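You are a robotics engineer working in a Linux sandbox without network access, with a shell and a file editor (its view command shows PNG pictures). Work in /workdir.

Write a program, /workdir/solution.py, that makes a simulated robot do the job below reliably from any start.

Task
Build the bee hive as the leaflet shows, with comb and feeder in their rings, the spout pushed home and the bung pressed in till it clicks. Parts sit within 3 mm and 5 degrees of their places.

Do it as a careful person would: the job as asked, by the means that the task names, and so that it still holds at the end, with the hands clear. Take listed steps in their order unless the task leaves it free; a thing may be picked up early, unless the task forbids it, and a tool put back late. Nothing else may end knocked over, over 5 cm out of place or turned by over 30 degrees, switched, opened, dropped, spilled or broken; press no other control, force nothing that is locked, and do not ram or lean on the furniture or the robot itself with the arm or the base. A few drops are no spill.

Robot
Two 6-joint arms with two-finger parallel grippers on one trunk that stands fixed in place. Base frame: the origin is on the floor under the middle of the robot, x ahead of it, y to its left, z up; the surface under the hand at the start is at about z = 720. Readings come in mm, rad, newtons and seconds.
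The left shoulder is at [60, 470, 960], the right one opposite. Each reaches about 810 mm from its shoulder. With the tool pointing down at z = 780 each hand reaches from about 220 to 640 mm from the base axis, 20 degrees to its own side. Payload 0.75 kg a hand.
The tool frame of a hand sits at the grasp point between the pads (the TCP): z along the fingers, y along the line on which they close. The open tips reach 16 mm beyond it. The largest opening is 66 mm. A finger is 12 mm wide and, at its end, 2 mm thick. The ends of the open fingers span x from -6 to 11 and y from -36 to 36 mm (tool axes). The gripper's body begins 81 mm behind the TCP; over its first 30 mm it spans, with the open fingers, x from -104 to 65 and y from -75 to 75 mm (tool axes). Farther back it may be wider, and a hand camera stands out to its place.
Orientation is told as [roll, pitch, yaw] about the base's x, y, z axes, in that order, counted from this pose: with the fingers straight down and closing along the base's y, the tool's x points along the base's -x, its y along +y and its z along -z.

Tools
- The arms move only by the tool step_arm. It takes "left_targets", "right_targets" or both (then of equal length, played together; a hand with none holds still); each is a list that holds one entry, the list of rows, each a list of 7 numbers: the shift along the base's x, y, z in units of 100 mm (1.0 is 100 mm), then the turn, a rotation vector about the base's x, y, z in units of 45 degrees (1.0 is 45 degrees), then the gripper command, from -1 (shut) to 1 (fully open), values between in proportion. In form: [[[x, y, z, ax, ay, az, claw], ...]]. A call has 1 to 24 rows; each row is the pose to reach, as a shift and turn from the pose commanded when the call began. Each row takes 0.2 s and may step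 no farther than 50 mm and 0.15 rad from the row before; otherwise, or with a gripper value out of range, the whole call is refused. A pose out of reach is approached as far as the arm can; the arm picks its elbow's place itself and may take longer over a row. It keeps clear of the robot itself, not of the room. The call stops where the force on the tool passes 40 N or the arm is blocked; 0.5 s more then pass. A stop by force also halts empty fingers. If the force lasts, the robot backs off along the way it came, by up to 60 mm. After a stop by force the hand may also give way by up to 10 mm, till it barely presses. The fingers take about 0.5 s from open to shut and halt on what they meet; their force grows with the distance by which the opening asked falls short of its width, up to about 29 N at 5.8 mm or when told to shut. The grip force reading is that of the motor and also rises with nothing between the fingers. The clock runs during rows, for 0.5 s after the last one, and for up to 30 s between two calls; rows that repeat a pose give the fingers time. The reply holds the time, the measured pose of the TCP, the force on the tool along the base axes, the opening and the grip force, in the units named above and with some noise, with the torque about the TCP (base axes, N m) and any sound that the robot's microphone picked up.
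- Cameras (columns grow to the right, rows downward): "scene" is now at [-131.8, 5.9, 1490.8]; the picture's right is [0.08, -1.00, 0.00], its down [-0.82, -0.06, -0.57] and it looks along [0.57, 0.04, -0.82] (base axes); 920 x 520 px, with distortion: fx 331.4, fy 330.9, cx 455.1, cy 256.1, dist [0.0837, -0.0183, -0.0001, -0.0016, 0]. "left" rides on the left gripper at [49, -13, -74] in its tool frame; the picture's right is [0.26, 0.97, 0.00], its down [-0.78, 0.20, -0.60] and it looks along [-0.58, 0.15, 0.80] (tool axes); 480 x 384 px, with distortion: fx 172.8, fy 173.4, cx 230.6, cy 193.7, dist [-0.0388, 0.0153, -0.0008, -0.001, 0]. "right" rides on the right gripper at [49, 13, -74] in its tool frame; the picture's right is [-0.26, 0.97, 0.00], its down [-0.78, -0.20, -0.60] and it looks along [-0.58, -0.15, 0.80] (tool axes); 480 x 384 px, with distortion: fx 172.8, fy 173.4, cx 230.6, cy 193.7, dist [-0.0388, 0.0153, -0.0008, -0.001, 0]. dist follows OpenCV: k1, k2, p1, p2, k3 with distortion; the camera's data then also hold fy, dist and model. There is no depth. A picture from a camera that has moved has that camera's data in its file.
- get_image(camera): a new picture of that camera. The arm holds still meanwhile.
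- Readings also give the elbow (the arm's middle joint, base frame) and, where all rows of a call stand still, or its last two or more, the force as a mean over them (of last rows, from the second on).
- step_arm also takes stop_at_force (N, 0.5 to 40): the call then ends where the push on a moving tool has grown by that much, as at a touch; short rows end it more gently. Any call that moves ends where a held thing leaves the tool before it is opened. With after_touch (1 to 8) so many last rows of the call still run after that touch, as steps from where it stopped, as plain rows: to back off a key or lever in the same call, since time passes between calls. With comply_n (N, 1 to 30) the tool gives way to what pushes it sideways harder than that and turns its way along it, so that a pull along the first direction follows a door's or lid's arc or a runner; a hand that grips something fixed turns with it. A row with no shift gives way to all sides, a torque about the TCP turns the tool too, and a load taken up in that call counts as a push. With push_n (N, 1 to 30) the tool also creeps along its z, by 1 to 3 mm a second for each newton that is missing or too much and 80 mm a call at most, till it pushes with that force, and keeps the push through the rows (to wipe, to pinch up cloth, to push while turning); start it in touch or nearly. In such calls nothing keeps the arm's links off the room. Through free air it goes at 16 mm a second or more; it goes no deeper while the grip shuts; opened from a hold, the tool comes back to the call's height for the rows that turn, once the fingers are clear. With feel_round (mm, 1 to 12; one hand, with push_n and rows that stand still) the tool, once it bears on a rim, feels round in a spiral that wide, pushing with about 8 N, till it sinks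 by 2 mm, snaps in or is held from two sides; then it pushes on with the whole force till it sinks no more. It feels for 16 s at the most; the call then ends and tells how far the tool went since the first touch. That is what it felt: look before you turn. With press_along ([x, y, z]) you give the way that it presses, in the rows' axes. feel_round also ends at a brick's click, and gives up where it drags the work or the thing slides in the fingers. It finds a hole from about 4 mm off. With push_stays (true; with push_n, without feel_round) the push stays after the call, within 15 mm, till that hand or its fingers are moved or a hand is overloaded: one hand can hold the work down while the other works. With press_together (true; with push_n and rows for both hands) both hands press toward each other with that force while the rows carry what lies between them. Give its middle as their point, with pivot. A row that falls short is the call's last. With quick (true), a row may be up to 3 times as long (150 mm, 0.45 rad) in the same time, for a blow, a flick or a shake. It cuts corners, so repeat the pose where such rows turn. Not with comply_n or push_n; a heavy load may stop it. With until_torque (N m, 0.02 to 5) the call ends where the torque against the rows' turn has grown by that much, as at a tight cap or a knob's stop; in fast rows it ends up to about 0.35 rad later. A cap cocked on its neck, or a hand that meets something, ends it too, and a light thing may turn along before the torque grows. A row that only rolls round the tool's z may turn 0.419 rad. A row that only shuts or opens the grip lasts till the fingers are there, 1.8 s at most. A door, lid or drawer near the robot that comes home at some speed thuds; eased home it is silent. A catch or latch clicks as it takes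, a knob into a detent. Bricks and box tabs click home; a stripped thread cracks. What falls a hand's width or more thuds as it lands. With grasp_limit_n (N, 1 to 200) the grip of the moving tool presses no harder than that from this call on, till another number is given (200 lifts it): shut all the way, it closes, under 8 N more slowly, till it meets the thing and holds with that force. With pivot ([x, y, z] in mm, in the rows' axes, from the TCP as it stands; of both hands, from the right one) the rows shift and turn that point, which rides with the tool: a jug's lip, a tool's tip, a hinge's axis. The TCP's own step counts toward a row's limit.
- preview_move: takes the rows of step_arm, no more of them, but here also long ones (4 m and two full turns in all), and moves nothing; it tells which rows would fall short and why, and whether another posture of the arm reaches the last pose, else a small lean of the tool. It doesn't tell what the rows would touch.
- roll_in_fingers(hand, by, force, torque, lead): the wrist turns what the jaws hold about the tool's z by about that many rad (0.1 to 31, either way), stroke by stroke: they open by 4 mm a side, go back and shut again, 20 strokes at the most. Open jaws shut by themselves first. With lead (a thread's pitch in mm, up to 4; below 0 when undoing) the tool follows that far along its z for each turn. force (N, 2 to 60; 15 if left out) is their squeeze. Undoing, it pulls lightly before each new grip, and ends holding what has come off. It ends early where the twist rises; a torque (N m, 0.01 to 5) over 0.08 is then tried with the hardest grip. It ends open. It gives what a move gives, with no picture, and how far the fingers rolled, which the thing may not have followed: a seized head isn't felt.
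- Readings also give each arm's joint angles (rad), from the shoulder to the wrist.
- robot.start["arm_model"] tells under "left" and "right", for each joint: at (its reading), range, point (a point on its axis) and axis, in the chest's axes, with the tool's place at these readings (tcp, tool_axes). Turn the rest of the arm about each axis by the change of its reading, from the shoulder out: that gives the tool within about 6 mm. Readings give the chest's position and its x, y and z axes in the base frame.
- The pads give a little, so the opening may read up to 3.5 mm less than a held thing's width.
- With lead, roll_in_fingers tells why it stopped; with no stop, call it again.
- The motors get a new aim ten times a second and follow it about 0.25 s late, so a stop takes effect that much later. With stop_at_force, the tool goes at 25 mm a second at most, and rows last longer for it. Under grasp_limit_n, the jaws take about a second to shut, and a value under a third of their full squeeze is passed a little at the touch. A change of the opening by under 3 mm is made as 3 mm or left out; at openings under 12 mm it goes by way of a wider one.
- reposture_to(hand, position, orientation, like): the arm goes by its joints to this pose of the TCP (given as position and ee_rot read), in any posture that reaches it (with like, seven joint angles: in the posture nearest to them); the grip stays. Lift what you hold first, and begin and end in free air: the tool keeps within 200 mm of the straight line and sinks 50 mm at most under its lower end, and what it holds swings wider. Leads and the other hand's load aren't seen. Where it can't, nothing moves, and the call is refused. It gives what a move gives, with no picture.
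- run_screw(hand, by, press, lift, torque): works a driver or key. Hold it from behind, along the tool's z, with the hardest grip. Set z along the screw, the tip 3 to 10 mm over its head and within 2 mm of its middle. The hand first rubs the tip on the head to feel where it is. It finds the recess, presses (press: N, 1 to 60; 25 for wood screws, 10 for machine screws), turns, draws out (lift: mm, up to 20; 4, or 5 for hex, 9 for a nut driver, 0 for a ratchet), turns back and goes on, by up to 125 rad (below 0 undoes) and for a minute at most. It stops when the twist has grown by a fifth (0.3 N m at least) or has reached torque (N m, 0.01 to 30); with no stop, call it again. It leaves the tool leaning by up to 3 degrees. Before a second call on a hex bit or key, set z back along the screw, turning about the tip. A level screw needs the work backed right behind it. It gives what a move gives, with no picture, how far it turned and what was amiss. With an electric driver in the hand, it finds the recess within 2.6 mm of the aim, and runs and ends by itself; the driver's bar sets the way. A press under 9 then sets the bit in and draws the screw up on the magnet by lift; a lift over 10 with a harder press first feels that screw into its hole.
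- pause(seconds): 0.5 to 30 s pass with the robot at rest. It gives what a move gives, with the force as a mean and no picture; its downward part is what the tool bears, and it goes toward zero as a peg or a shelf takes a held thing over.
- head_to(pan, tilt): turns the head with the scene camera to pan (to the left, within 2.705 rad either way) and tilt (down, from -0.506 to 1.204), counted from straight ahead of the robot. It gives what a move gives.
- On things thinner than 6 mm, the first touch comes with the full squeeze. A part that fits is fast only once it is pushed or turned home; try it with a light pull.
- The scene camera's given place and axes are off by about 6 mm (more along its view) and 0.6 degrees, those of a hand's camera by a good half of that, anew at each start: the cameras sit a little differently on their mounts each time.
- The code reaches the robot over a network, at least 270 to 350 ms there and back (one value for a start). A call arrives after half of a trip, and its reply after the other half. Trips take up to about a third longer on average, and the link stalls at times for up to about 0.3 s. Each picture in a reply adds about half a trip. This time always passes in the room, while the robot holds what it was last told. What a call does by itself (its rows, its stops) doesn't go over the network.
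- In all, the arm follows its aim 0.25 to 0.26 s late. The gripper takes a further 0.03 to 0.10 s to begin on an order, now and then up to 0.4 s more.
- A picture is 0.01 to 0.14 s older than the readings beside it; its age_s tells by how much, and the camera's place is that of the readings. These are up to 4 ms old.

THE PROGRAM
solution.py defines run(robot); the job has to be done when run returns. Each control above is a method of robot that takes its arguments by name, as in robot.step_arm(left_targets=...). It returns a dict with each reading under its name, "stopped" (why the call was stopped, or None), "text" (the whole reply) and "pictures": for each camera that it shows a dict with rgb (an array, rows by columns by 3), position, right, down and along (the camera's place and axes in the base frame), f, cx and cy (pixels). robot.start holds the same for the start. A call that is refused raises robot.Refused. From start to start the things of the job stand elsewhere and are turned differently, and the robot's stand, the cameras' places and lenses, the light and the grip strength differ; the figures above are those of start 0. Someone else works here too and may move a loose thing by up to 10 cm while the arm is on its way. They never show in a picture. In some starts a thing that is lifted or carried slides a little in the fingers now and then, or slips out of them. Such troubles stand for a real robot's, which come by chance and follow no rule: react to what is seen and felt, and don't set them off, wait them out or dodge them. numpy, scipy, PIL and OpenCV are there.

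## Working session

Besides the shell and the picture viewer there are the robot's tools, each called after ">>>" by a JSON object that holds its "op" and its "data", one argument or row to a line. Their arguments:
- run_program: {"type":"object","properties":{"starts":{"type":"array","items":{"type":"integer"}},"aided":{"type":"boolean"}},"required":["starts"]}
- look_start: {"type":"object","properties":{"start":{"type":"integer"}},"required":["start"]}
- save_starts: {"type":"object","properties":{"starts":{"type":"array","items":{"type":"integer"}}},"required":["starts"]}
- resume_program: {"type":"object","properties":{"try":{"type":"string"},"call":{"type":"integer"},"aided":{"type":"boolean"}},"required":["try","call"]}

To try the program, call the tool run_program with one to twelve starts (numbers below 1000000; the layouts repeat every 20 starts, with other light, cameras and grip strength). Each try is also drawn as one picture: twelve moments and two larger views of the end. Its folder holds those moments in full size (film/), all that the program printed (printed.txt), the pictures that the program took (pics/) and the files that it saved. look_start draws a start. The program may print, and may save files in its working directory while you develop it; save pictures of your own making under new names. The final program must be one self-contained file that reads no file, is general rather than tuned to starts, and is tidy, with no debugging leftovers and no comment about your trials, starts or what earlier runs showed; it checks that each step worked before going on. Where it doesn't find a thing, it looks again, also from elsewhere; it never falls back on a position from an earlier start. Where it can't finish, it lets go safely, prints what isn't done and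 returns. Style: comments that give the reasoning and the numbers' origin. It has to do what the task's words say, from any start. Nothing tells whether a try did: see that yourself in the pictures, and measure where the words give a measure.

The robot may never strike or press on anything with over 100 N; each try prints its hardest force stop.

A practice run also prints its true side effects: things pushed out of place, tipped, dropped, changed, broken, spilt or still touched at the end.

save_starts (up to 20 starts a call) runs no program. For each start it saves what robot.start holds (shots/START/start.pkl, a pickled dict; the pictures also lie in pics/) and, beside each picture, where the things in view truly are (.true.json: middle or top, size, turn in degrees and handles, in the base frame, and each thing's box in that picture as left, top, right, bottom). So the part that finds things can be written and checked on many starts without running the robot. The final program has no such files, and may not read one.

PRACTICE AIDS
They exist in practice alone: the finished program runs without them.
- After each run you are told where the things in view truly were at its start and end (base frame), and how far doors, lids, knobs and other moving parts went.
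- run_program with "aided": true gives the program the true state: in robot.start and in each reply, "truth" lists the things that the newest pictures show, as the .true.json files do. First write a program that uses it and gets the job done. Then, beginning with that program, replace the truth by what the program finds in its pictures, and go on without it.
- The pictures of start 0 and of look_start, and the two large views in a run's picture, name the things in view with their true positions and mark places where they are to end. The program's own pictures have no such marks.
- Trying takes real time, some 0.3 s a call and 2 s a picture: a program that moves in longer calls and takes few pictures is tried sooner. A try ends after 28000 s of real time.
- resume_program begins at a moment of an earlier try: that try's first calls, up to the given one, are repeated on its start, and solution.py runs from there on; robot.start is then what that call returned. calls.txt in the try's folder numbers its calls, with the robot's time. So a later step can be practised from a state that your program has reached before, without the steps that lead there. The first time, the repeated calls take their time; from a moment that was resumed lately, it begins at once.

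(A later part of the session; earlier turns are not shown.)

```bash
cd /workdir/dev; ./n.sh 061_start445 276 335 all | grep -v "^\[291\]" | head -70; cat rq.py | head -30; ls ../runs/061_start445/pics | sed -n 135,175p | tr '\n' ' '
```

```text
[276]   track right feeder ok met 0.79 sc 0.29 sh 1.00 chi 5 r [-1.3 -0.7  2.9] [-0.2 -0.4 -1.4]
[278]   settle right True [-0.3 -0.4  0.1]
[282]   settle right False [ 2.8 -3.4 -1.9]
[283] grip right (0, 200) 30.40 32.80
[285]   track right feeder ok met 0.71 sc 0.25 sh 0.82 chi 11 r [-3.4  3.2  1.3] [ 0.1 -0.2 -1.1]
[287]   track left second yellow frame ok met 0.56 sc 0.63 sh 1.00 chi 0 r [ 0.2  0.  -0. ] [-0.1  0.  -0. ]
[287]   track left first yellow frame ok met 0.46 sc 0.03 sh 0.30 chi 1 r [-0.2 -0.5 -0.1] [-0.4 -0.5 -0.4]
[287]   track left green frame ok met 0.63 sc 0.05 sh 0.35 chi 0 r [-0.1 -0.1 -0.6] [-0.1  0.3  0.2]
[289]   track right second yellow frame FAIL met 0.12 sc 0.03 sh 0.65 chi -1
[289]   track right feeder ok met 0.73 sc 0.32 sh 0.77 chi 2 r [-0.2  0.1 -0.5] [-2.8 -2.4  0.2]
[290]   track left second yellow frame FAIL met 0.14 sc 0.07 sh 0.89 chi -1
[290]   track left first yellow frame FAIL met 0.15 sc 0.01 sh 0.30 chi -1
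[290]   track left green frame FAIL met 0.15 sc 0.01 sh 0.36 chi -1
[297]   track right feeder ok met 0.73 sc 0.22 sh 0.78 chi 0 r [-0.1  0.1 -0.3] [-1.1 -0.8 -1.1]
[300] grip right (43.9,) 44.20 0.00
[303] === step 9 ('feeder',) t=684 cpu=69
[305]   track right feeder ok met 0.78 sc 0.67 sh 1.00 chi 1 r [-0.8 -0.5  2.6] [-0.6  0.4  1. ]
[305]   miss feeder [ -83.2 -122.6 -169.4] 0.36
[305] plan feeder right 0.32 G [-0.  0. 28.] z [-0.06  0.34 -0.94] goal [350. -72. 727.]
[305] plan feeder left 0.47 G [ 0. -0. 28.] z [ 0.32 -0.12 -0.94] goal [432.  51. 896.]
[309]   track left feeder ok met 0.75 sc 0.61 sh 1.00 chi 0 r [ 0.8 -0.9  1.1] [-0.4 -0.2  0.6]
[312]   settle left True [-0.4  0.6 -1.8]
[314]   settle left True [ 0.2 -0.6 -0.7]
[315] grip left (0, 200) 32.40 33.10
[317]   track left feeder ok met 0.70 sc 0.40 sh 0.95 chi 0 r [-0.4  0.4  1. ] [ 0.3  0.1 -1.2]
[319]   track right second yellow frame ok met 0.57 sc 0.62 sh 0.97 chi 1 r [ 1.4 -1.3 -0.6] [-0.3 -0.1 -0.4]
[319]   track right first yellow frame ok met 0.52 sc 0.03 sh 0.31 chi 1 r [-0.1  0.4 -1.3] [ 0.4 -0.5 -0.2]
[319]   track right green frame ok met 0.70 sc 0.05 sh 0.38 chi 4 r [-1.1  0.4 -0.8] [ 0.9  0.1 -0.1]
[319] SETBACK no clear way for the left arm
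[325]   track right second yellow frame ok met 0.54 sc 0.58 sh 0.87 chi 0 r [ 0.  -0.1  0.2] [ 0.  -0.   0.2]
[325]   track right first yellow frame ok met 0.52 sc 0.04 sh 0.31 chi 0 r [ 0.1  0.3 -0.6] [ 0.3 -0.1 -0.3]
[325]   track right green frame ok met 0.72 sc 0.05 sh 0.38 chi 3 r [-0.8  0.3 -0.9] [ 0.8 -0.1 -0.2]
[326]   track left second yellow frame ok met 0.57 sc 0.67 sh 0.69 chi 0 r [-0.1 -0.2 -0.3] [-0.1  0.   0.1]
[326]   track left feeder ok met 0.72 sc 0.29 sh 0.95 chi 0 r [-0.5  0.3  0.4] [0.3 0.2 0. ]
[327]   track right second yellow frame ok met 0.53 sc 0.56 sh 0.87 chi 0 r [-0.2 -0.1  0.2] [0.  0.1 0.1]
[327]   track right first yellow frame ok met 0.51 sc 0.04 sh 0.31 chi 1 r [ 0.2  0.1 -1.2] [ 0.2 -0.2 -0.2]
[327]   track right green frame ok met 0.73 sc 0.05 sh 0.38 chi 2 r [-0.7  0.1 -1. ] [ 0.7 -0.  -0.2]
[327]   track right feeder ok met 0.77 sc 0.23 sh 0.59 chi 0 r [ 0.4 -1.3  1.3] [-0.3 -0.4  0.5]
[329]   track right second yellow frame ok met 0.51 sc 0.54 sh 0.72 chi 0 r [-0.1 -0.1  0.2] [0.1 0.1 0.1]
[329]   track right first yellow frame ok met 0.52 sc 0.04 sh 0.31 chi 1 r [ 0.2  0.1 -1.1] [ 0.2 -0.2 -0.1]
[329]   track right green frame ok met 0.71 sc 0.05 sh 0.38 chi 2 r [-0.6 -0.  -1.4] [ 0.7 -0.1 -0.1]
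[329]   track right feeder ok met 0.69 sc 0.43 sh 0.64 chi 0 r [ 0.6 -1.   1.2] [-0.2 -0.3  0.1]
[330]   to_go feeder [-0.1 -1.5  1.1]
[331]   to_go feeder [ 0.3 -1.6  0.4]
[332]   track right second yellow frame ok met 0.49 sc 0.52 sh 0.68 chi 1 r [0.1 0.3 0.2] [ 0.3 -0.1  0.1]
[332]   track right first yellow frame ok met 0.53 sc 0.03 sh 0.31 chi 0 r [ 0.2  0.3 -0.5] [ 0.3 -0.3 -0.1]
[332]   track right green frame ok met 0.72 sc 0.05 sh 0.38 chi 2 r [-0.5  0.1 -1.1] [ 0.7 -0.1 -0.2]
[332]   track right feeder ok met 0.73 sc 0.52 sh 0.58 chi 1 r [-0.2  1.2 -0.4] [ 0.3  0.  -0. ]
[332]   miss feeder [ 0.7 -1.8  1.1] 0.41
[333]   track left second yellow frame ok met 0.55 sc 0.16 sh 0.38 chi 0 r [-0.1 -0.3  0. ] [-0.2 -0.1  0. ]
[333]   track left first yellow frame ok met 0.58 sc 0.01 sh 0.06 chi 0 r [-10.7   0.7 -14.1] [-0.8 -0.5  0.2]
[333]   track left feeder ok met 0.76 sc 0.25 sh 0.93 chi 1 r [-0.2  0.1 -0.7] [0.3 0.2 0. ]
"""rq.py run n:name ... : crops round the best logged fit in each picture, plain and with the outline"""
from lib import *
R=Run(sys.argv[1]); tiles=[]
for a in sys.argv[2:]:
    n,_,nm=a.partition(':'); p=R.pic(int(n)); best=None
    for e in R.tracks:
        if e['n']==int(n) and nm in e['name'] and e['T'] is not None:
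            w=R.world(e); si=w.sight(p,e['name']); s=si.match(e['T'],0)[0]
            if best is None or s>best[0]: best=(s,e,si)
    s,e,si=best; T=e['T']; pts=p.pixels(apply(T,SHAPES[e['name']].skin))
    c=(pts.min(0)+pts.max(0))/2; h=max((pts.max(0)-pts.min(0)).max()*.8,25); size=320
    k=size/2/h; M=np.array([[k,0,size/2-c[0]*k],[0,k,size/2-c[1]*k]])
    im=cv2.warpAffine(p.rgb[:,:,::-1].astype(np.uint8),M,(size,size),flags=cv2.INTER_CUBIC); plain=im.copy()
    for u in p.pixels(apply(T,si.edges(T)[0][:,:3])): cv2.circle(im,tuple(int(round(x*8)) for x in M@np.r_[u,1]),9,(0,255,0),-1,cv2.LINE_AA,3)
    cv2.putText(im,f'{n} {p.camera} {s:.2f} {e["ok"]}',(4,16),0,.5,(255,255,255),1); tiles+=[plain,im]
while len(tiles)%4: tiles.append(tiles[0]*0)
cv2.imwrite('/workdir/dev/v.png',np.vstack([np.hstack(tiles[i:i+4]) for i in range(0,len(tiles),4)]))
236_left.json 236_left.png 237_right.json 237_right.png 239_right.json 239_right.png 243_right.json 243_right.png 246_left.json 246_left.png 247_right.json 247_right.png 251_scene.json 251_scene.png 253_right.json 253_right.png 258_right.json 258_right.png 260_left.json 260_left.png 262_right.json 262_right.png 263_left.json 263_left.png 266_left.json 266_left.png 270_left.json 270_left.png 273_right.json 273_right.png 274_left.json 274_left.png 278_scene.json 278_scene.png 280_right.json 280_right.png 286_right.json 286_right.png 288_left.json 288_left.png 291_right.json 
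```

```bash
cd /workdir/dev; cat > r5.py <<'EOF'
from lib import *
run,n=sys.argv[1],int(sys.argv[2])
R=Run(run); j=job_at(run,3)
e=[e for e in R.log if e['kind']=='drive' and e['n']==n][0]; s=e['side']
t=[t for t in R.tracks if t['n']<=n][-1]; w=j.world=R.world(t); w.q[s]=e['q0']
ob=j.obstacles(s); load=j.load(s)
hive=Solids([(w.pose(p),SHAPES[p].solids) for p in w.assembly()])
print('hive',w.pose('floor')[:3,3],heading(w.pose('floor')[:3,0]))
for q in [e['q0']]+list(e['path'])+[e['q1']]:
    q=q+w.error(s); T=forward(s,q)
    print(q,T[:3,3].round(),T[:3,2],'all %.0f hand-hive %.0f load-hive %.0f'%(j.clearance(s,[q],ob,load=load),j.clearance(s,[q],hive),hive.distance(apply(T,load)).min() if load is not None else -1))
for c in R.log:
    if c['kind']=='call' and n<c['n']<=n+2 and c['f']=='step_arm': print(c['n'],c['rep']['text'][:600])
ims=[cv2.imread(R.pics[k][1]) for k in map(int,sys.argv[3:])]
cv2.imwrite('v.png',np.hstack(ims))
EOF
python3 r5.py 061_start445 287 287 290 289
```

```text
hive [403.96  46.72 719.57] -148.95498041424327
[ 0.75  0.77  1.44  0.58  1.09 -2.04] [345. -72. 780.] [-0.38  0.31 -0.87] all -2 hand-hive -2 load-hive 34
[ 0.76  0.77  1.42  0.54  1.09 -1.93] [349. -68. 785.] [-0.35  0.3  -0.89] all -2 hand-hive -2 load-hive 28
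[ 0.78  0.76  1.4   0.51  1.08 -1.82] [352. -63. 791.] [-0.33  0.28 -0.9 ] all -9 hand-hive -9 load-hive 22
[ 0.79  0.75  1.38  0.47  1.08 -1.71] [356. -59. 796.] [-0.3   0.27 -0.92] all -14 hand-hive -14 load-hive 17
[ 0.8   0.75  1.36  0.44  1.08 -1.6 ] [359. -54. 802.] [-0.27  0.26 -0.93] all -11 hand-hive -11 load-hive 11
[ 0.81  0.74  1.34  0.4   1.07 -1.48] [363. -49. 809.] [-0.23  0.26 -0.94] all -11 hand-hive -11 load-hive 5
[ 0.83  0.73  1.32  0.37  1.07 -1.37] [366. -43. 815.] [-0.2   0.25 -0.95] all -14 hand-hive -14 load-hive -0
[ 0.84  0.73  1.3   0.33  1.07 -1.26] [370. -38. 822.] [-0.17  0.24 -0.96] all -10 hand-hive -10 load-hive -6
[ 0.85  0.72  1.28  0.3   1.06 -1.15] [373. -33. 830.] [-0.13  0.24 -0.96] all -13 hand-hive -13 load-hive -9
[ 0.87  0.71  1.26  0.26  1.06 -1.04] [376. -27. 838.] [-0.09  0.24 -0.97] all -12 hand-hive -12 load-hive -9
[ 0.88  0.71  1.24  0.23  1.06 -0.93] [379. -22. 846.] [-0.06  0.24 -0.97] all -14 hand-hive -14 load-hive -9
[ 0.89  0.7   1.22  0.19  1.06 -0.82] [382. -16. 855.] [-0.02  0.24 -0.97] all -9 hand-hive -9 load-hive -9
[ 0.91  0.69  1.2   0.16  1.05 -0.71] [385. -10. 864.] [ 0.02  0.24 -0.97] all -9 hand-hive -9 load-hive -9
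[ 0.92  0.69  1.18  0.12  1.05 -0.6 ] [388.  -4. 874.] [ 0.05  0.24 -0.97] all -9 hand-hive -9 load-hive -9
[ 0.93  0.68  1.16  0.09  1.05 -0.49] [391.   1. 884.] [ 0.09  0.25 -0.96] all -9 hand-hive -9 load-hive -9
[ 0.95  0.67  1.14  0.05  1.04 -0.38] [393.   7. 894.] [ 0.13  0.26 -0.96] all -9 hand-hive -9 load-hive -4
[ 0.96  0.67  1.12  0.02  1.04 -0.27] [395.  13. 905.] [ 0.17  0.26 -0.95] all -9 hand-hive -9 load-hive -1
[ 0.97  0.66  1.1  -0.02  1.04 -0.16] [397.  19. 916.] [ 0.2   0.27 -0.94] all -7 hand-hive -7 load-hive -2
[ 0.99  0.65  1.08 -0.06  1.03 -0.05] [399.  24. 928.] [ 0.24  0.28 -0.93] all -0 hand-hive -0 load-hive 4
[ 1.    0.65  1.06 -0.09  1.03  0.06] [400.  30. 940.] [ 0.28  0.29 -0.92] all 9 hand-hive 9 load-hive 13
[ 1.01  0.64  1.04 -0.13  1.03  0.17] [401.  36. 953.] [ 0.31  0.3  -0.9 ] all 19 hand-hive 19 load-hive 19
[ 1.03  0.63  1.02 -0.16  1.03  0.28] [402.  41. 965.] [ 0.35  0.31 -0.88] all 26 hand-hive 29 load-hive 26
[ 1.04  0.63  1.   -0.2   1.02  0.39] [403.  46. 979.] [ 0.38  0.32 -0.86] all 36 hand-hive 41 load-hive 36
[ 1.04  0.63  1.01 -0.19  1.03  0.39] [401.  45. 974.] [ 0.38  0.32 -0.87] all 32 hand-hive 38 load-hive 32
288 t: 649.5
left_position: [450.2, 124.3, 1005.9]
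left_ee_rot: [-0.787, 0.271, -0.213]
left_wrist_force: [-4.1, 1.1, -0.6]
left_ft_torque: [0.03, 0.01, -0.07]
left_opening: 66.0
left_gripper_force: 0.0
left_joint angles: [0.44, 0.553, 0.0, 1.159, 0.824, 1.501, 0.246]
left_elbow: [247.9, 380.8, 1183.9]
right_position: [401.6, 48.8, 975.5]
right_ee_rot: [-0.061, -0.543, 0.766]
right_wrist_force: [-0.5, -0.9, -2.4]
right_ft_torque: [-0.1, 0.08, 0.06]
right_opening: 30.1
right_gripper_force: 31.8
right_joint angles: [1.054, 0.632, 0.0, 1.009, -0.244, 1.007, 0.382]
right_elbow: [170.9, -274.1, 1167.0]
```

View /workdir/dev/v.png

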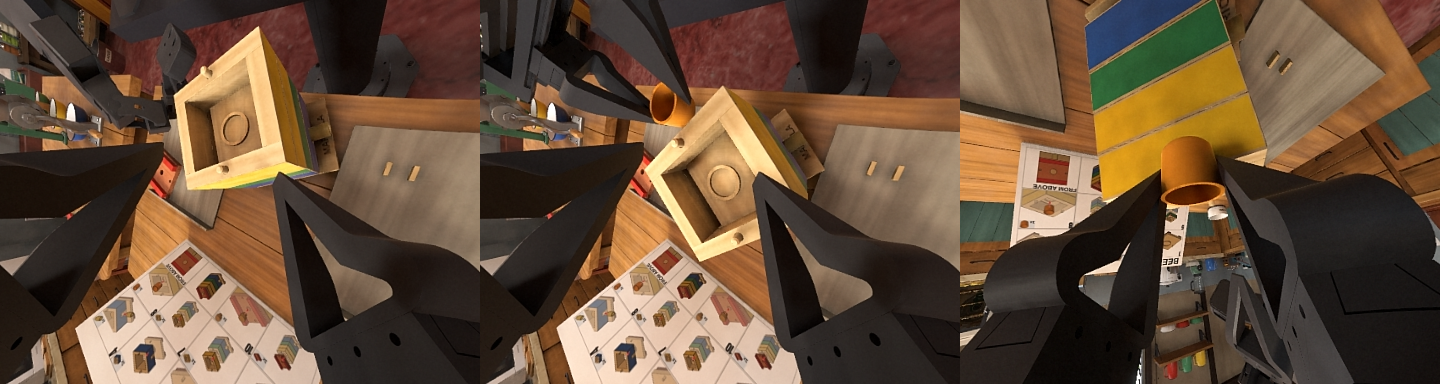

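```bash
cd /workdir/dev; cat > r6.py <<'EOF'
from lib import *
for d in sorted(sum((glob.glob(f'/workdir/runs/{b}_start*') for b in sys.argv[1:]),[])):
    if not os.path.exists(d+'/log.pkl'): continue
    log=pickle.load(open(d+'/log.pkl','rb'))
    try: j=job_at(os.path.basename(d),[e['step'] for e in log if e['kind']=='state'][0])
    except Exception: continue
    q={}; op={}
    for i,e in enumerate(log):
        if e['kind']=='call':
            for s in SIDES:
                if s+'_opening' in e['rep']: op[s]=e['rep'][s+'_opening']; q[s]=np.delete(e['rep'][s+'_joint angles'],2)
        if e['kind']=='drive' and e['free'] and len(e['path'])>5:
            s=e['side']; A,B=forward(s,e['q0']),forward(s,e['path'][-1])
            if norm((A-B)[:2,3])<60: continue
            nx=next((f for f in log[i:] if f['kind']=='track'),None)
            if nx is None: continue
            w=World(); w.__dict__=pickle.loads(nx['world']); j.world=w
            if (w.parent.get(e['held'])!=s if e['held'] else j.held(s)): continue
            w.q.update(q); w.opening.update(op)
            ob=j.obstacles(s); load=j.load(s)
            c=[j.clearance(s,[p+w.error(s)],ob,load=load) for p in [e['q0'],*e['path']]]
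            if min(c)<min(0,c[0]-2.5): print(os.path.basename(d),e['n'],s,e['held'],'next track',nx['n'],np.round(c).astype(int).tolist(),flush=True)
EOF
export OMP_NUM_THREADS=1; (python3 r6.py 055 059 > o1 2>&1 &  python3 r6.py 047 048 049 051 061 > o2 2>&1; wait); cat o1 o2 | cut -c1-260
```

```text
049_start396 283 left None next track 285 [65, 65, 65, 65, 65, 65, 65, 65, 54, 29, 24, -3]
061_start445 287 right feeder next track 289 [-2, -3, -9, -13, -11, -11, -14, -10, -13, -12, -14, -9, -9, -9, -9, -9, -9, -7, 0, 10, 19, 27, 36]
```

```bash
cd /workdir/dev; cat > t.py <<'EOF'
from ed import *
span('f_rig.py','''        def way(vias, level, extra=0):
''','''        droops = load is''','''        def way(vias, level, extra=0):
            rises = [max(0, min(A[2, 3], B[2, 3]) + level - T[2, 3]) + extra for T in (A, B)]
            up, down = (ascent(side, q, rise, step) for q, rise in zip((start, goal), rises))
            if up is None or down is None:
                return None
            stops = [up[-1], *vias, down[-1]]
            across = [q for a, b in zip(stops, stops[1:]) for q in sweep(side, a, b, step)]
            gain = 4 * np.arange(len(across))
            rooms = [*np.minimum(ends[0] + rises[0] + gain + 4, ends[1] + rises[1] + gain[::-1]),
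                     *np.repeat(ends, (len(up), len(down)))]
            clear = all(self.clearance(side, [q], obstacles, span, load) >= min(ROOM, room - 2)
                        for q, room in zip(across + up + down, rooms))
            return up[1:] + across + down[-2::-1] if clear else None

''')
sub('f_rig.py','''        """The lowest way to a posture that keeps clear: up, across and down."""''','''        """The lowest way to a posture that keeps clear: up, across and down.

        An end may be in a tight spot. From there the room has to grow, with the
        rise and by 4 mm a row across, till it is the usual one.
        """''')
sub('f_rig.py','''"""The least room along a path; load holds further points in the tool's frame."""''','''"""The least room along a path, as far as its first touch; load holds further points in the tool's frame."""''')
sub('g_job.py','''    def see(self, side, name, hive_in_view=False):
        """Fits the hive and a part on it or on its way there; tells whether the part showed."""
        picture = self.picture(side)
        if not self.see_hive(picture) and hive_in_view:
            self.find_hive(side)
''','''    def see(self, side, name):
        """Fits the hive and a part on it or on its way there; tells whether the part showed."""
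        picture = self.picture(side)
        self.see_hive(picture)
''')
sub('g_job.py','''        if not self.see(side, name) | self.see(watcher, name, hive_in_view=True):
            raise Setback(f'the {name} is not to be seen in the hand')''','''        shows = [(self.see_hive(picture), world.follow(picture, [name], name, (0, 4, 8)))
                 for picture in map(self.picture, (side, watcher))]
        hive_shows, part_shows = np.any(shows, axis=0)
        if not hive_shows:
            self.find_hive(watcher)
        if not part_shows:
            raise Setback(f'the {name} is not to be seen in the hand')''')
EOF
python3 t.py; cat > r7.py <<'EOF'
from lib import *
old={}; exec(''.join(open(f).read() for f in sorted(glob.glob('/workdir/src_042/[a-z]_*.py'))),old)
n=0; worse=0
for d in sorted(sum((glob.glob(f'/workdir/runs/{b}_start*') for b in sys.argv[1:]),[])):
    log=pickle.load(open(d+'/log.pkl','rb'))
    j=job_at(os.path.basename(d),[e['step'] for e in log if e['kind']=='state'][0])
    q={}; op={}
    for i,e in enumerate(log):
        if e['kind']=='call':
            for s in SIDES:
                if s+'_opening' in e['rep']: op[s]=e['rep'][s+'_opening']; q[s]=np.delete(e['rep'][s+'_joint angles'],2)
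        if e['kind']=='drive' and e['free'] and len(e['path'])>5:
            s=e['side']; A,B=forward(s,e['q0']),forward(s,e['path'][-1])
            if norm((A-B)[:2,3])<60: continue
            nx=next((f for f in log[i:] if f['kind']=='track'),None)
            if nx is None: continue
            w=World(); w.__dict__=pickle.loads(nx['world']); j.world=w
            if (w.parent.get(e['held'])!=s if e['held'] else j.held(s)): continue
            w.q.update(q); w.opening.update(op); w.q[s]=e['q0']; j.asked[s]=op[s]
            goal=e['path'][-1]+w.error(s); out=[]; ob=j.obstacles(s); load=j.load(s)
            for f in (old['Rig'].route,Rig.route):
                try:
                    p=f(j,s,goal); c=[j.clearance(s,[x],ob,load=load) for x in p]
                    out.append((len(p),round(max(forward(s,x)[2,3] for x in p)),round(min(c[3:-3],default=99))))
                except Exception as x: out.append((0,0,str(x)))
            n+=1
            if out[0]!=out[1]: print(os.path.basename(d),e['n'],s,e['held'],out,flush=True)
print(n,'routes')
EOF
export OMP_NUM_THREADS=1; time (python3 r7.py 059 > o1 2>&1 &  python3 r7.py 061 > o2 2>&1; wait); cat o1 o2 | cut -c1-200
```

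```text
059_start431 155 left spout [(13, 778, 15), (16, 803, 29)]
059_start432 156 left spout [(11, 778, 18), (14, 802, 33)]
059_start432 186 right None [(8, 869, 24), (9, 872, 39)]
059_start433 148 left spout [(12, 778, 15), (15, 803, 32)]
059_start434 158 left spout [(10, 777, 21), (13, 806, 27)]
059_start436 157 left spout [(8, 779, 12), (11, 802, 30)]
059_start437 173 right None [(8, 870, 26), (9, 874, 40)]
059_start438 144 left spout [(11, 778, 23), (14, 803, 39)]
059_start439 161 left spout [(10, 777, 18), (13, 804, 34)]
059_start439 191 right None [(7, 866, 30), (8, 871, 38)]
059_start440 170 left spout [(10, 778, 17), (13, 805, 31)]
059_start441 208 left spout [(12, 778, 17), (15, 805, 31)]
059_start442 126 left spout [(9, 777, 21), (12, 805, 36)]
059_start442 156 right None [(7, 863, 28), (8, 867, 37)]
890 routes
Traceback (most recent call last):
  File "/workdir/dev/r7.py", line 1, in <module>
    from lib import *
  File "/workdir/dev/lib.py", line 6, in <module>
    np.set_printoptions(precision=2,suppress=True,linewidth=170)
    ^^
NameError: name 'np' is not defined
real	2m41.974s
user	2m41.764s
sys	0m0.277s
```

```bash
cd /workdir/dev; export OMP_NUM_THREADS=1; time python3 r7.py 061 | cut -c1-200
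```

```text
061_start443 143 left spout [(11, 778, 16), (14, 801, 32)]
061_start445 287 right feeder [(22, 979, -14), (32, 1025, 10)]
061_start446 194 left spout [(11, 777, 17), (14, 805, 32)]
061_start446 224 right None [(7, 861, 26), (8, 865, 36)]
061_start447 157 left spout [(11, 778, 15), (14, 806, 29)]
061_start447 187 right None [(7, 862, 27), (8, 867, 36)]
061_start448 199 right None [(8, 862, 22), (8, 865, 38)]
061_start449 147 left spout [(10, 778, 16), (13, 803, 31)]
061_start450 176 left spout [(11, 777, 18), (14, 804, 33)]
061_start451 158 left spout [(12, 778, 14), (15, 804, 27)]
061_start451 188 right None [(7, 863, 24), (7, 866, 37)]
061_start453 164 left spout [(12, 778, 14), (15, 805, 30)]
890 routes
real	2m46.541s
user	2m46.309s
sys	0m0.180s
```

```bash
cd /workdir/dev; awk 'length>120{print FILENAME": "FNR}' ../src/*.py; bash mock.sh | cut -c1-170; sed -n '/def fetch/,/def touch/p' ../src/g_job.py
```

```text
0 cpu 28 sim 554 calls 200 pics 116 fee:l0 flo:l10 com:l0 blu:l10 spo:l10 spo:l10 back 0.92 blu:l10 gre:l0 yel:r30 yel:r30 fee:l10 lid:r30 bun:r30 lid:l20
1 cpu 33 sim 568 calls 209 pics 120 bun:r0 flo:r20 com:l20 blu:l0 spo:l10 spo:l10 back 0.92 blu:r10 gre:l20 yel:r10 yel:r0 fee:r40 fee:r10 lid:r10 bun:r10 lid:r20
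2 cpu 27 sim 498 calls 185 pics 112 flo:r10 com:l20 blu:l0 spo:l10 spo:l10 back 0.98 blu:r10 gre:l20 yel:r10 yel:r10 fee:r30 lid:r10 bun:r20 lid:r20
3 cpu 29 sim 536 calls 197 pics 116 bun:r0 flo:r20 com:l10 blu:l10 spo:l10 spo:l10 back 0.98 blu:r10 gre:l20 yel:r10 yel:r0 fee:r10 lid:r20 bun:r20 lid:r20
4 cpu 32 sim 544 calls 206 pics 120 fee:r0 bun:r0 flo:r0 com:l20 blu:l0 spo:l10 spo:l10 back 0.83 blu:r0 gre:l20 yel:r0 yel:r10 fee:r0 lid:r0 bun:r0 lid:r10
5 cpu 27 sim 526 calls 186 pics 113 flo:l10 com:l10 blu:l0 spo:l10 spo:l10 back 0.93 blu:l10 gre:l0 yel:r20 yel:r20 fee:r30 lid:r30 bun:r30 lid:l20
6 cpu 27 sim 529 calls 197 pics 116 bun:r0 flo:r20 com:l20 blu:l0 spo:l10 spo:l10 back 0.96 blu:r10 gre:l20 yel:r10 yel:r0 fee:r10 lid:r10 bun:r10 lid:r20
7 cpu 27 sim 526 calls 191 pics 114 flo:r20 flo:r10 com:l20 blu:l20 spo:l10 spo:l10 back 0.98 blu:r10 gre:l20 yel:r10 yel:r0 fee:r10 lid:r10 bun:r20 lid:r20
8 cpu 33 sim 568 calls 209 pics 120 bun:r0 flo:r10 com:l30 blu:l30 spo:l10 spo:l10 back 0.88 blu:r0 gre:l30 yel:r0 yel:r0 fee:r40 fee:r20 lid:r10 bun:r0 lid:r10
9 cpu 25 sim 563 calls 205 pics 118 fee:r0 flo:l40 flo:r10 com:l20 blu:l0 spo:l10 spo:l10 back 0.98 blu:l10 gre:l20 yel:r0 yel:r0 fee:r20 lid:r20 bun:r20 lid:r20
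10 cpu 29 sim 558 calls 206 pics 118 fee:r0 flo:r20 flo:r10 com:l20 blu:l0 spo:l10 spo:l10 back 0.98 blu:r10 gre:l0 yel:r10 yel:r10 fee:r10 lid:r10 bun:r20 lid:r20
11 cpu 24 sim 526 calls 195 pics 116 fee:r0 flo:r30 com:l20 blu:l20 spo:l10 spo:l10 back 0.98 blu:r10 gre:l20 yel:r10 yel:r0 fee:r10 lid:r20 bun:r40 lid:r20
12 cpu 25 sim 541 calls 199 pics 116 fee:r0 flo:r30 com:l40 blu:l30 spo:l10 spo:l10 back 0.89 blu:r0 gre:l30 yel:r0 yel:r0 fee:r0 lid:r0 bun:r10 lid:r10
13 cpu 29 sim 534 calls 196 pics 116 bun:r0 flo:r0 com:l40 blu:l40 spo:l10 spo:l15 back 0.81 blu:r0 gre:l40 yel:r0 yel:r0 fee:r0 lid:r0 bun:r0 lid:r0
14 cpu 34 sim 590 calls 217 pics 124 fee:l0 bun:l10 flo:l30 com:l10 blu:l0 spo:l10 spo:l10 back 1.12 blu:l10 gre:l20 yel:r30 yel:r30 fee:l20 lid:r0 lid:r40 bun:l20 lid:l3
15 cpu 27 sim 526 calls 194 pics 116 bun:r0 flo:r10 com:l20 blu:l0 spo:l10 spo:l10 back 0.98 blu:r10 gre:l20 yel:r10 yel:r10 fee:r10 lid:r10 bun:r10 lid:r20
16 cpu 29 sim 536 calls 194 pics 115 flo:l20 com:l0 blu:l0 spo:l10 spo:l10 back 1.12 blu:l10 gre:l0 yel:r30 yel:r30 fee:r30 lid:r50 bun:l30 lid:l10
17 cpu 28 sim 529 calls 196 pics 116 bun:r0 flo:r10 com:l30 blu:l30 spo:l10 spo:l10 back 0.90 blu:r0 gre:l30 yel:r0 yel:r10 fee:r30 lid:r0 bun:r0 lid:r10
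18 cpu 25 sim 542 calls 195 pics 112 flo:r0 com:l40 blu:l40 spo:l10 spo:l15 back 0.81 blu:r0 gre:r20 yel:r0 yel:r10 fee:r10 lid:r0 bun:r20 lid:r0
19 cpu 27 sim 585 calls 218 pics 122 fee:r0 bun:r30 flo:r30 flo:r10 com:l20 blu:l0 spo:l10 spo:l10 back 0.98 blu:r10 gre:l20 yel:r10 yel:r10 fee:r10 lid:r10 bun:r20 lid:r
    def fetch(self, name):
        """Brings a part before its seat, with the other hand watching. Gives the carrying hand."""
        world, base, before = self.world, SEATS[name][0], BEFORE[name]
        goal = self.seat(name) @ shift(0, 0, 4 * (name == 'bung'))      # the fingers don't follow it home
        plan = self.make_handy(name, alike(name, goal), before * goal[:3, 2])
        side, G, goal = plan.side, plan.grasp, plan.goal
        seat, watcher = inv(world.pose(base)) @ goal, other_side(side)
        self.pick(name, plan)
        tools = [goal @ shift(0, 0, z) @ G for z in (0, GUIDE[name], before)]

        def way(*ignore):
            return self.route(side, inverse(side, world.pose(base) @ seat @ shift(0, 0, before) @ G), ignore)

        try:    # the hive is best seen before the part hides it
            self.watch(watcher, name, goal, tools)
            if len(way()) > len(way(watcher)) + 2:
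                raise NoWay(f'the {name} would have to go high over the other hand')
            self.drive(side, way(), hold=1)
        except NoWay:
            self.park(watcher)
            self.drive(side, way(), hold=1)
            self.watch(watcher, name, goal, tools)
        world.slip(name, 1.5)
        shows = [(self.see_hive(picture), world.follow(picture, [name], name, (0, 4, 8)))
                 for picture in map(self.picture, (side, watcher))]
        hive_shows, part_shows = np.any(shows, axis=0)
        if not hive_shows:
            self.find_hive(watcher)
        if not part_shows:
            raise Setback(f'the {name} is not to be seen in the hand')
        return side

    def touch(self, side, name, lead):
```

```bash
cd /workdir; cat src/a_geom.py src/b_shapes.py
```

```text
"""Builds the bee hive of the leaflet with two soft arms and three cameras.

The arms' readings are off by millimetres and degrees, while the pegs and holes
leave about a millimetre. So the program keeps one running estimate (a Kalman
filter) of the arms' errors, the cameras' mounts and every part's pose, and
feeds it by fitting the parts' known edges to the pictures. One hand carries a
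part while the other hand's camera watches the joint from the side.

Lengths are in mm. A pose is a 4 x 4 matrix, a twist is (shift, rotation vector).
"""
import collections
import contextlib
import copy
import functools
import itertools

import cv2
import numpy as np
from numpy.lib.stride_tricks import sliding_window_view

DEG = np.pi / 180
X, Y, Z = np.eye(3)
TABLE_Z = 720.0
SIDES = ('left', 'right')


class Setback(Exception):
    """A step went wrong in a way that another attempt may mend."""


class NoWay(Setback):
    """An arm has no clear way. It has not moved."""


# ---------------------------------------------------------------- geometry

def first(items):
    return items[0]


def norm(v):
    return np.sqrt(np.einsum('...i,...i', v, v, dtype=float))


def unit(v):
    return v / (norm(v)[..., None] + 1e-12)


def rot(vector):
    return cv2.Rodrigues(np.asarray(vector, float))[0]


def rotvec(R):
    return cv2.Rodrigues(np.ascontiguousarray(R))[0].ravel()


def pose(R=np.eye(3), p=0):
    T = np.eye(4)
    T[:3, :3], T[:3, 3] = R, p
    return T


def shift(x, y, z):
    return pose(p=(x, y, z))


def turn(axis, degrees):
    return pose(rot(axis * degrees * DEG))


def inv(T):
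    return pose(T[:3, :3].T, -T[:3, :3].T @ T[:3, 3])


def apply(T, points):
    return points @ T[:3, :3].T + T[:3, 3]


def nudge(x):
    return pose(rot(x[3:]), x[:3])


def twist(T):
    return np.r_[T[:3, 3], rotvec(T[:3, :3])]


def adjoint(T):
    """Carries a twist from the frame T into the frame that T is given in."""
    A = np.zeros((6, 6))
    A[:3, :3] = A[3:, 3:] = T[:3, :3]
    A[:3, 3:] = np.cross(T[:3, 3], T[:3, :3].T).T
    return A


def between(A, B, share):
    return A @ nudge(twist(inv(A) @ B) * share)


def aligning(a, b):
    """The least rotation that turns the direction a into b."""
    axis = np.cross(a, b)
    return rot(unit(axis) * np.arctan2(norm(axis), a @ b))


def heading(v):
    return np.arctan2(v[1], v[0]) / DEG


def wrap(degrees):
    return (degrees + 180) % 360 - 180


def lying(T):
    return abs(T[2, 2]) < 0.7


def spread(mm, degrees, frame=np.eye(4)):
    """Covariance of a twist from its standard deviations along and about a frame's axes."""
    root = adjoint(frame) * np.r_[np.ones(3) * mm, np.ones(3) * degrees * DEG]
    return root @ root.T


def box(x0, x1, y0, y1, z0, z1):
    return [(x0 + x1) / 2, (y0 + y1) / 2, (z0 + z1) / 2,
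            abs(x1 - x0) / 2, abs(y1 - y0) / 2, abs(z1 - z0) / 2, 0]


def post(x, y, r, z0, z1):
    return [x, y, (z0 + z1) / 2, r, r, (z1 - z0) / 2, 1]


class Solids:
    """Boxes and cylinders, given as pairs of a pose and a list of box() or post()."""

    def __init__(self, groups):
        rows = np.array([row for _, group in groups for row in group], float)
        poses = np.array([T for T, group in groups for _ in group])
        self.axes, self.half, self.round = poses[:, :3, :3], rows[:, 3:6], rows[:, 6:] > 0
        self.centre = poses[:, :3, 3] + np.einsum('mij,mj->mi', self.axes, rows[:, :3])
        self.size = norm(self.half)

    def distance(self, points, far=70.0):
        """Distance of each point from the nearest solid, below 0 inside, far at most."""
        middle = points.mean(0)
        near = norm(self.centre - middle) < self.size + norm(points - middle).max() + far
        local = np.abs((points - self.centre[near, None]) @ self.axes[near])
        radial = np.hypot(local[..., 0], local[..., 1])
        local[..., 0] = np.where(self.round[near], radial, local[..., 0])
        local[..., 1] *= ~self.round[near]
        out = local - self.half[near, None]
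        return (norm(np.maximum(out, 0)) + np.minimum(out.max(2), 0)).min(0, initial=far)

    def hide(self, points, eye):
        """Which of the points are hidden from the eye."""
        middle = points.sum(0) / max(len(points), 1)
        way = eye - middle
        foot = middle + np.clip((self.centre - middle) @ way / (way @ way + 1e-9), 0, 1)[:, None] * way
        near = norm(self.centre - foot) < self.size + norm(points - middle).max(initial=0)
        start = (points - self.centre[near, None]) @ self.axes[near]
        ray = (eye - points) @ self.axes[near] + 1e-9
        half = self.half[near, None] - 0.4      # so that a solid doesn't hide its own edges
        t1, t2 = (-half - start) / ray, (half - start) / ray
        (x, y, _), (u, v, _) = start.T, ray.T
        a, b = u * u + v * v, x * u + y * v
        root = np.sqrt(np.maximum(b * b - a * (x * x + y * y - half.T[0] ** 2), 0))
        root[:, ~self.round[near, 0]] = np.inf
        enter = functools.reduce(np.maximum, np.minimum(t1, t2).T, (-b - root) / a)
        leave = functools.reduce(np.minimum, np.maximum(t1, t2).T, (-b + root) / a)
        return ((leave > enter) & (leave > 0) & (leave < 1)).any(1)


# ---------------------------------------------------------------- the kit
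# Sizes are those of the kit, measured from close-up pictures. A part's origin
# is the middle of its underside; x runs from peg to peg and -y is the front.

HALF, INNER = 62.5, 44.5            # a frame's outer and inner half width
PEG_X, PEG_R, PEG_H = 53.5, 4.0, 11.0
FLOOR_H, LID_H, BOARD_H = 26.0, 16.0, 8.0
HOLE_Z = 22.4                       # the entrance, over the blue frame's underside
SPOUT_SHANK, SPOUT_LENGTH = 16.0, 44.0
BUNG_SHANK, BUNG_H = 12.0, 28.0


def line(a, b, facing=(0, 0, 0), step=5.0):
    """Rows of (point, tangent, the side from which alone the edge shows)."""
    a, b = np.array(a, float), np.array(b, float)
    n = max(2, round(norm(b - a) / step))
    share = np.linspace(0, 1, n + 2)[1:-1, None]
    return np.c_[a + share * (b - a), np.tile(np.r_[unit(b - a), facing], (n, 1))]


def circle(x, y, z, r, facing=(0, 0, 0)):
    a = np.linspace(0, 2 * np.pi, int(np.clip(3 * r, 10, 30)), endpoint=False)
    return np.c_[x + r * np.cos(a), y + r * np.sin(a), z + 0 * a,
                 -np.sin(a), np.cos(a), 0 * a, np.tile(facing, (len(a), 1))]


def ring_edges(inner, outer, z0, z1):
    """A low ring: its foot shows outside on the near side, inside on the far side."""
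    rows = [circle(0, 0, z1, inner), circle(0, 0, z1, outer)]
    for r, sign in ((inner, -1), (outer, 1)):
        rows.append(circle(0, 0, z0, r))
        rows[-1][:, 6:] = sign * unit(rows[-1][:, :3] * (1, 1, 0)) - 0.3 * Z
    return rows


def moved(T, rows):
    """Moves rows of a point followed by directions."""
    turned = rows[:, 3:].reshape(len(rows), -1, 3) @ T[:3, :3].T
    return np.c_[apply(T, rows[:, :3]), turned.reshape(len(rows), -1)]


def box_edges(solid, step=7.0):
    centre, half = np.array(solid[:3]), np.array(solid[3:6])
    corners = [np.array(c) for c in itertools.product((-1, 1), repeat=3)]
    return np.vstack([line(centre + a * half, centre + b * half, step=step)
                      for a, b in itertools.combinations(corners, 2) if (a != b).sum() == 1])


def grid(xs, ys, zs):
    return np.array(list(itertools.product(xs, ys, zs)), float)


def spots(points, facing):
    """Rows of (point, normal) at which a surface's colour is looked up."""
    return np.c_[points, np.broadcast_to(facing, points.shape)]


def ring_spots(r, z, facing=None):
    a = np.arange(12) * np.pi / 6
    out = np.c_[np.cos(a), np.sin(a), 0 * a]
    return spots(r * out + z * Z, out if facing is None else facing)


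class Shape:
    """What a part fills and what it looks like.

    cones are (x, y, r0, z0, r1, z1): their outlines depend on the viewpoint.
    colours are pairs of a colour's name and spots() of that colour.
    yaws are the turns that a search has to try, twins the further turns after
    which the part looks nearly the same, rests its poses over its footprint (the
    usual one first), levels the heights at which other parts can lie on it, and
    blur the mm by which its edges may differ from these.
    """

    def __init__(self, solids, edges, colours, cones=(), yaws=(0,), twins=(),
                 rests=(np.eye(4),), levels=(), blur=0.25):
        self.solids, self.edges, self.cones = solids, np.vstack(edges), cones
        self.yaws, self.twins, self.rests, self.levels, self.blur = yaws, twins, rests, levels, blur
        self.spots = np.vstack([points for _, points in colours])
        self.spot_colours = np.concatenate(
            [[list(COLOURS).index(name)] * len(points) for name, points in colours])
        self.body = Solids([(np.eye(4), solids)])
        self.skin = np.vstack([self.edges[::2, :3], self.spots[:, :3]])
        low, high = self.edges[:, :3].min(0), self.edges[:, :3].max(0)
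        self.centre, self.half = (low + high) / 2, (high - low) / 2
        self.radius = self.half.max()
        self.round = all(solid[6] for solid in solids)

    def outline(self, eye):
        """Rows of (point, tangent) of the edges that show from the eye."""
        edges = self.edges
        rows = [edges[((eye - edges[:, :3]) * edges[:, 6:]).sum(1) >= 0, :6]]
        for x, y, r0, z0, r1, z1 in self.cones:
            slope = (r1 - r0) / (z1 - z0)
            cos = (r0 + slope * (eye[2] - z0)) / (np.hypot(eye[0] - x, eye[1] - y) + 1e-9)
            if abs(cos) < 1:
                rise = np.linspace(0, z1 - z0, round((z1 - z0) / 3) + 2)[1:-1, None]
                for a in np.arctan2(eye[1] - y, eye[0] - x) + np.arccos(cos) * np.array([-1, 1]):
                    out = np.array([np.cos(a), np.sin(a), 0])
                    along = Z + slope * out
                    rows.append(np.c_[(x, y, z0) + r0 * out + rise * along,
                                      np.tile(unit(along), (len(rise), 1))])
        rows = np.vstack(rows)
        return rows[~self.body.hide(rows[:, :3], eye)]


def pegs(z):
    """Solids, edges and cones of the two pegs, whose tops are chamfered."""
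    xs, neck = (-PEG_X, PEG_X), z + PEG_H - 1.4
    return ([post(x, 0, PEG_R, z, neck) for x in xs] + [post(x, 0, 2.6, neck, z + PEG_H) for x in xs],
            [circle(x, 0, height, PEG_R) for x in xs for height in (z, neck)],
            [(x, 0, PEG_R, z, PEG_R, neck) for x in xs])


def frame_shape(paint, h, inside=()):
    solids, edges, cones = pegs(h)
    solids += [box(s * INNER, s * HALF, -HALF, HALF, 0, h) for s in (-1, 1)]
    solids += [box(-HALF, HALF, s * INNER, s * HALF, 0, h) for s in (-1, 1)]
    edges += list(inside)
    colours = []
    # The paint stops 1.5 mm short of the wood's edges and stands 0.3 mm proud.
    # Where a painted face shows, the paint's rim is the clearer edge, except at
    # a corner that stands against the background.
    x, y, z0, z1 = HALF - 1.2, -HALF - 0.3, 1.4, h - 1.7
    for angle in (0, 90, 180, 270):
        side = [line((-x, y, z1), (x, y, z1), -Y),
                line((-HALF, -HALF, h), (HALF, -HALF, h), Y),
                line((-INNER, -INNER, h), (INNER, -INNER, h))]
        for s in (-1, 1):
            side += [line((s * x, y, z0), (s * x, y, z1), s * X),
                     line((s * HALF, -HALF, 0), (s * HALF, -HALF, h), -s * X),
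                     line((s * 9, y, z0), (s * x, y, z0), -Y)]
        if paint == 'blue' and angle == 0:
            # The entrance lies in a bare patch, 21 wide and 32.4 high.
            side += [line((s * 10.6, y, z0), (s * 10.6, y, 32.4), -Y, 4) for s in (-1, 1)]
            side += [line((-10.6, y, 32.4), (10.6, y, 32.4), -Y, 4),
                     moved(shift(0, -HALF, HOLE_Z) @ turn(X, 90), circle(0, 0, 0, 7.4, Z))]
        T = turn(Z, angle)
        edges.append(moved(T, np.vstack(side)))
        face = grid((-50, -35, -20, 20, 35, 50), [y], (0.3 * h, 0.7 * h))
        colours += [(paint, moved(T, spots(face, -Y))),
                    ('wood', moved(T, spots(grid((-30, 30), [-PEG_X], [h]), Z)))]
    if paint == 'blue':
        return Shape(solids, edges, colours, cones, range(0, 90, 9), (90, 180, 270), levels=[h + 5])
    solids.append(box(-INNER, INNER, -INNER, INNER, 0, 5))
    return Shape(solids, edges, colours, cones, range(0, 90, 9), (90,), levels=[5, h + 5])


def floor_shape():
    """The origin is under the ring; the landing board adds 30 mm in front."""
    solids, edges, cones = pegs(FLOOR_H)
    plate = box(-HALF, HALF, -HALF - 30, HALF, 14, FLOOR_H)
    solids += [plate, box(-HALF + 6, HALF - 6, -HALF - 25, HALF - 5, 0, 14)]
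    edges += [box_edges(plate, 5)] + ring_edges(27, 31, FLOOR_H, FLOOR_H + 5)
    top = grid((-52, -38, 38, 52), (-65, -40, -15, 20, 50), [FLOOR_H])
    return Shape(solids, edges, [('wood', spots(top, Z))], cones, range(0, 180, 9), (180,),
                 levels=[FLOOR_H + 2])


def lid_shape():
    solids = [box(-HALF, HALF, -HALF, HALF, 0, LID_H)]
    solids += [box(-HALF, HALF, s * 41, s * 57.5, LID_H, 31.5) for s in (-1, 1)]
    edges = [box_edges(solid) for solid in solids]
    edges += [circle(0, 0, LID_H, 9.45)] + [circle(x, 0, LID_H, 4.5) for x in (-PEG_X, PEG_X)]
    xs = (-50, -30, 30, 50)
    colours = [('red', spots(grid(xs + (-10, 10), (-49, 49), [31.5]), Z)),
               ('pink', spots(grid(xs, (-18, 18), [LID_H]), Z))]
    return Shape(solids, edges, colours, yaws=range(0, 180, 9), levels=[LID_H])


def round_shape(colour, tiers, extra=(), slants=(0,), usually_lies=False, **more):
    """A turned part from its tiers (r0, z0, r1, z1).

    It may stand, be upturned, or lie with its x up and its axis dipping by one of the slants.
    """
    edges = [circle(0, 0, z, r) for r, z in np.unique(np.reshape(tiers, (-1, 2)), axis=0)]
    faces = [ring_spots(max(r0, r1), z0 + (z1 - z0) * s)
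             for r0, z0, r1, z1 in tiers for s in (0.3, 0.7)]
    (foot_r, foot, _, _), (_, _, top_r, top) = tiers[0], tiers[-1]
    faces += [ring_spots(0.6 * top_r, top, Z), ring_spots(0.6 * foot_r, foot, -Z)]
    tipped = [turn(Y, -90 - slant) @ shift(0, 0, -(foot + top) / 2) for slant in slants]
    rests = [np.eye(4), *(shift(0, 0, -apply(T, np.vstack(edges)[:, :3])[:, 2].min()) @ T for T in tipped),
             shift(0, 0, foot + top) @ turn(Y, 180)]
    solids = [post(0, 0, (r0 + r1) / 2, z0, z1) for r0, z0, r1, z1 in tiers]
    solids += [post(0, 0, above[0] - 1, below[3] - 1, above[1] + 1) for below, above in zip(tiers, tiers[1:])
               if above[1] > below[3]]
    return Shape(solids, edges + list(extra), [(colour, np.vstack(faces))],
                 [(0, 0, *tier) for tier in tiers], rests=rests[usually_lies:], **more)


def board_shape():
    """A parts board. Its rim, along +y, is on the far side from the robot."""
    solids = [box(-150, 150, -155, 155, 0, BOARD_H), box(-150, 150, 147, 155, 0, 30)]
    top = grid((-138, -70, 0, 70, 138), (-143, -70, 0, 60, 115), [BOARD_H])
    return Shape(solids, [box_edges(solid, 16) for solid in solids],
                 [('grey', spots(top, Z))], yaws=range(-105, -74, 5))


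def fingertips_shape():
    """The open fingers' outlines in the tool's frame, as the hands' cameras see them."""
    edges, dark = [], []
    for s in (-1, 1):
        a, b = np.array([8.65, s * 33.1, 16.05]), np.array([-1.5, s * 32.9, 15.7])
        edges += [line(a, b, step=1.3), line(a, a + (7.65, s * 14.45, -36), step=3),
                  line(b, b + (-6.25, s * 1.5, -20), step=2.5)]
        dark += [(3.5 + x * (3 + 0.2 * k), s * 33, 14 - k) for x in (-1, 1) for k in (0, 6, 12)]
    return Shape([box(0, 1, 0, 1, -200, -199)], edges, [('black', spots(np.array(dark), -Z))])


# A tint is (log green/red, log blue/red, log brightness). Each picture is shifted
# till the table has this one, which takes out the light and the camera's cast.
TABLE_TINT = np.array([-0.44, -0.99, 4.61])
# Mean and scatter of each material's hue (degrees), saturation and brightness, sampled on the kit.
COLOURS = {
    'grey': ((-114.5, 0.5, 4.75), (5, 0.1, 0.35)),
    'wood': ((-111, 0.78, 5.1), (2.5, 0.1, 0.2)),
    'blue': ((110, 0.5, 4.05), (28, 0.25, 0.4)),     # the red table's glow turns it purple
    'green': ((-28, 0.43, 3.8), (24, 0.13, 0.35)),
    'yellow': ((-103.8, 1.77, 4.1), (2, 0.25, 0.3)),
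    'red': ((-128.8, 1.87, 4.53), (2.5, 0.3, 0.3)),
    'pink': ((-119.3, 1.21, 4.78), (1.5, 0.13, 0.2)),
    'wax': ((-109.5, 1.25, 4.4), (1.5, 0.2, 0.4)),
    'orange': ((-111.3, 2.06, 3.75), (2.5, 0.35, 0.4)),
    'cork': ((-112.5, 0.9, 4.6), (1.8, 0.14, 0.45)),
    'straw': ((-107, 0.9, 4.65), (2.3, 0.17, 0.5)),
    'black': ((0, 0.2, 3.3), (1000, 0.25, 0.6)),
}

HONEY_FRAME = frame_shape('yellow', 40, ring_edges(16.5, 20, 5, 9) + [
    line((-INNER, y, 5), (INNER, y, 5)) for y in (-34.5, 34.5)])
SHAPES = {
    'lid': lid_shape(),
    'blue frame': frame_shape('blue', 60),
    'green frame': frame_shape('green', 45, [circle(0, 0, 5, 30)]),
    'first yellow frame': HONEY_FRAME,
    'second yellow frame': HONEY_FRAME,
    'floor': floor_shape(),
    'first board': board_shape(),
    'second board': board_shape(),
    # The comb is four rounded discs, each 8 high.
    'comb': round_shape('wax', [(r, z + 2, r, z + 6) for r, z in ((25, 0), (24, 8), (22, 16), (18, 24))],
                        slants=[18], blur=0.7),
    'feeder': round_shape('orange', [(15, 0, 17, 27.7)], [circle(0, 0, 27.7, 14.9)], slants=[-4]),
    # The spout's z runs from its nose to its mouth, and it rests on its side.
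    'spout': round_shape('straw', [(6.85, 0, 6.85, SPOUT_SHANK),
                                   (11, SPOUT_SHANK, 11, SPOUT_LENGTH)],
                         [circle(0, 0, SPOUT_LENGTH, 5.7)], usually_lies=True),
    # The bung lies on its head's side, or on its head's rim and its shank's tip.
    'bung': round_shape('cork', [(7.6, 0, 9, 1.2), (9, 1.2, 9, BUNG_SHANK), (13.9, BUNG_SHANK, 13.9, BUNG_H - 0.5)],
                        slants=[0, -26]),
}
IN_CHOCKS = SHAPES['spout'].rests[0]
CHOCKS = shift(75.4, -87, BOARD_H) @ turn(Z, 90)      # they are fixed to the left board
FINGERTIPS = fingertips_shape()
BOARDS = ('first board', 'second board')
```

```bash
cd /workdir; cp -r src src_043; cat src/[a-z]_*.py > solution.py; cp solution.py dev/final_043.py; python3 -c "
import ast;ast.parse(open('solution.py').read())"; python3 -m pyflakes solution.py 2>&1 | head; grep -n "open(\|pickle\|truth\|import " solution.py; wc -l solution.py
```

```text
python3.13: No module named pyflakes
11:import collections
12:import contextlib
13:import copy
14:import functools
15:import itertools
17:import cv2
18:import numpy as np
19:from numpy.lib.stride_tricks import sliding_window_view
2648 solution.py
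```

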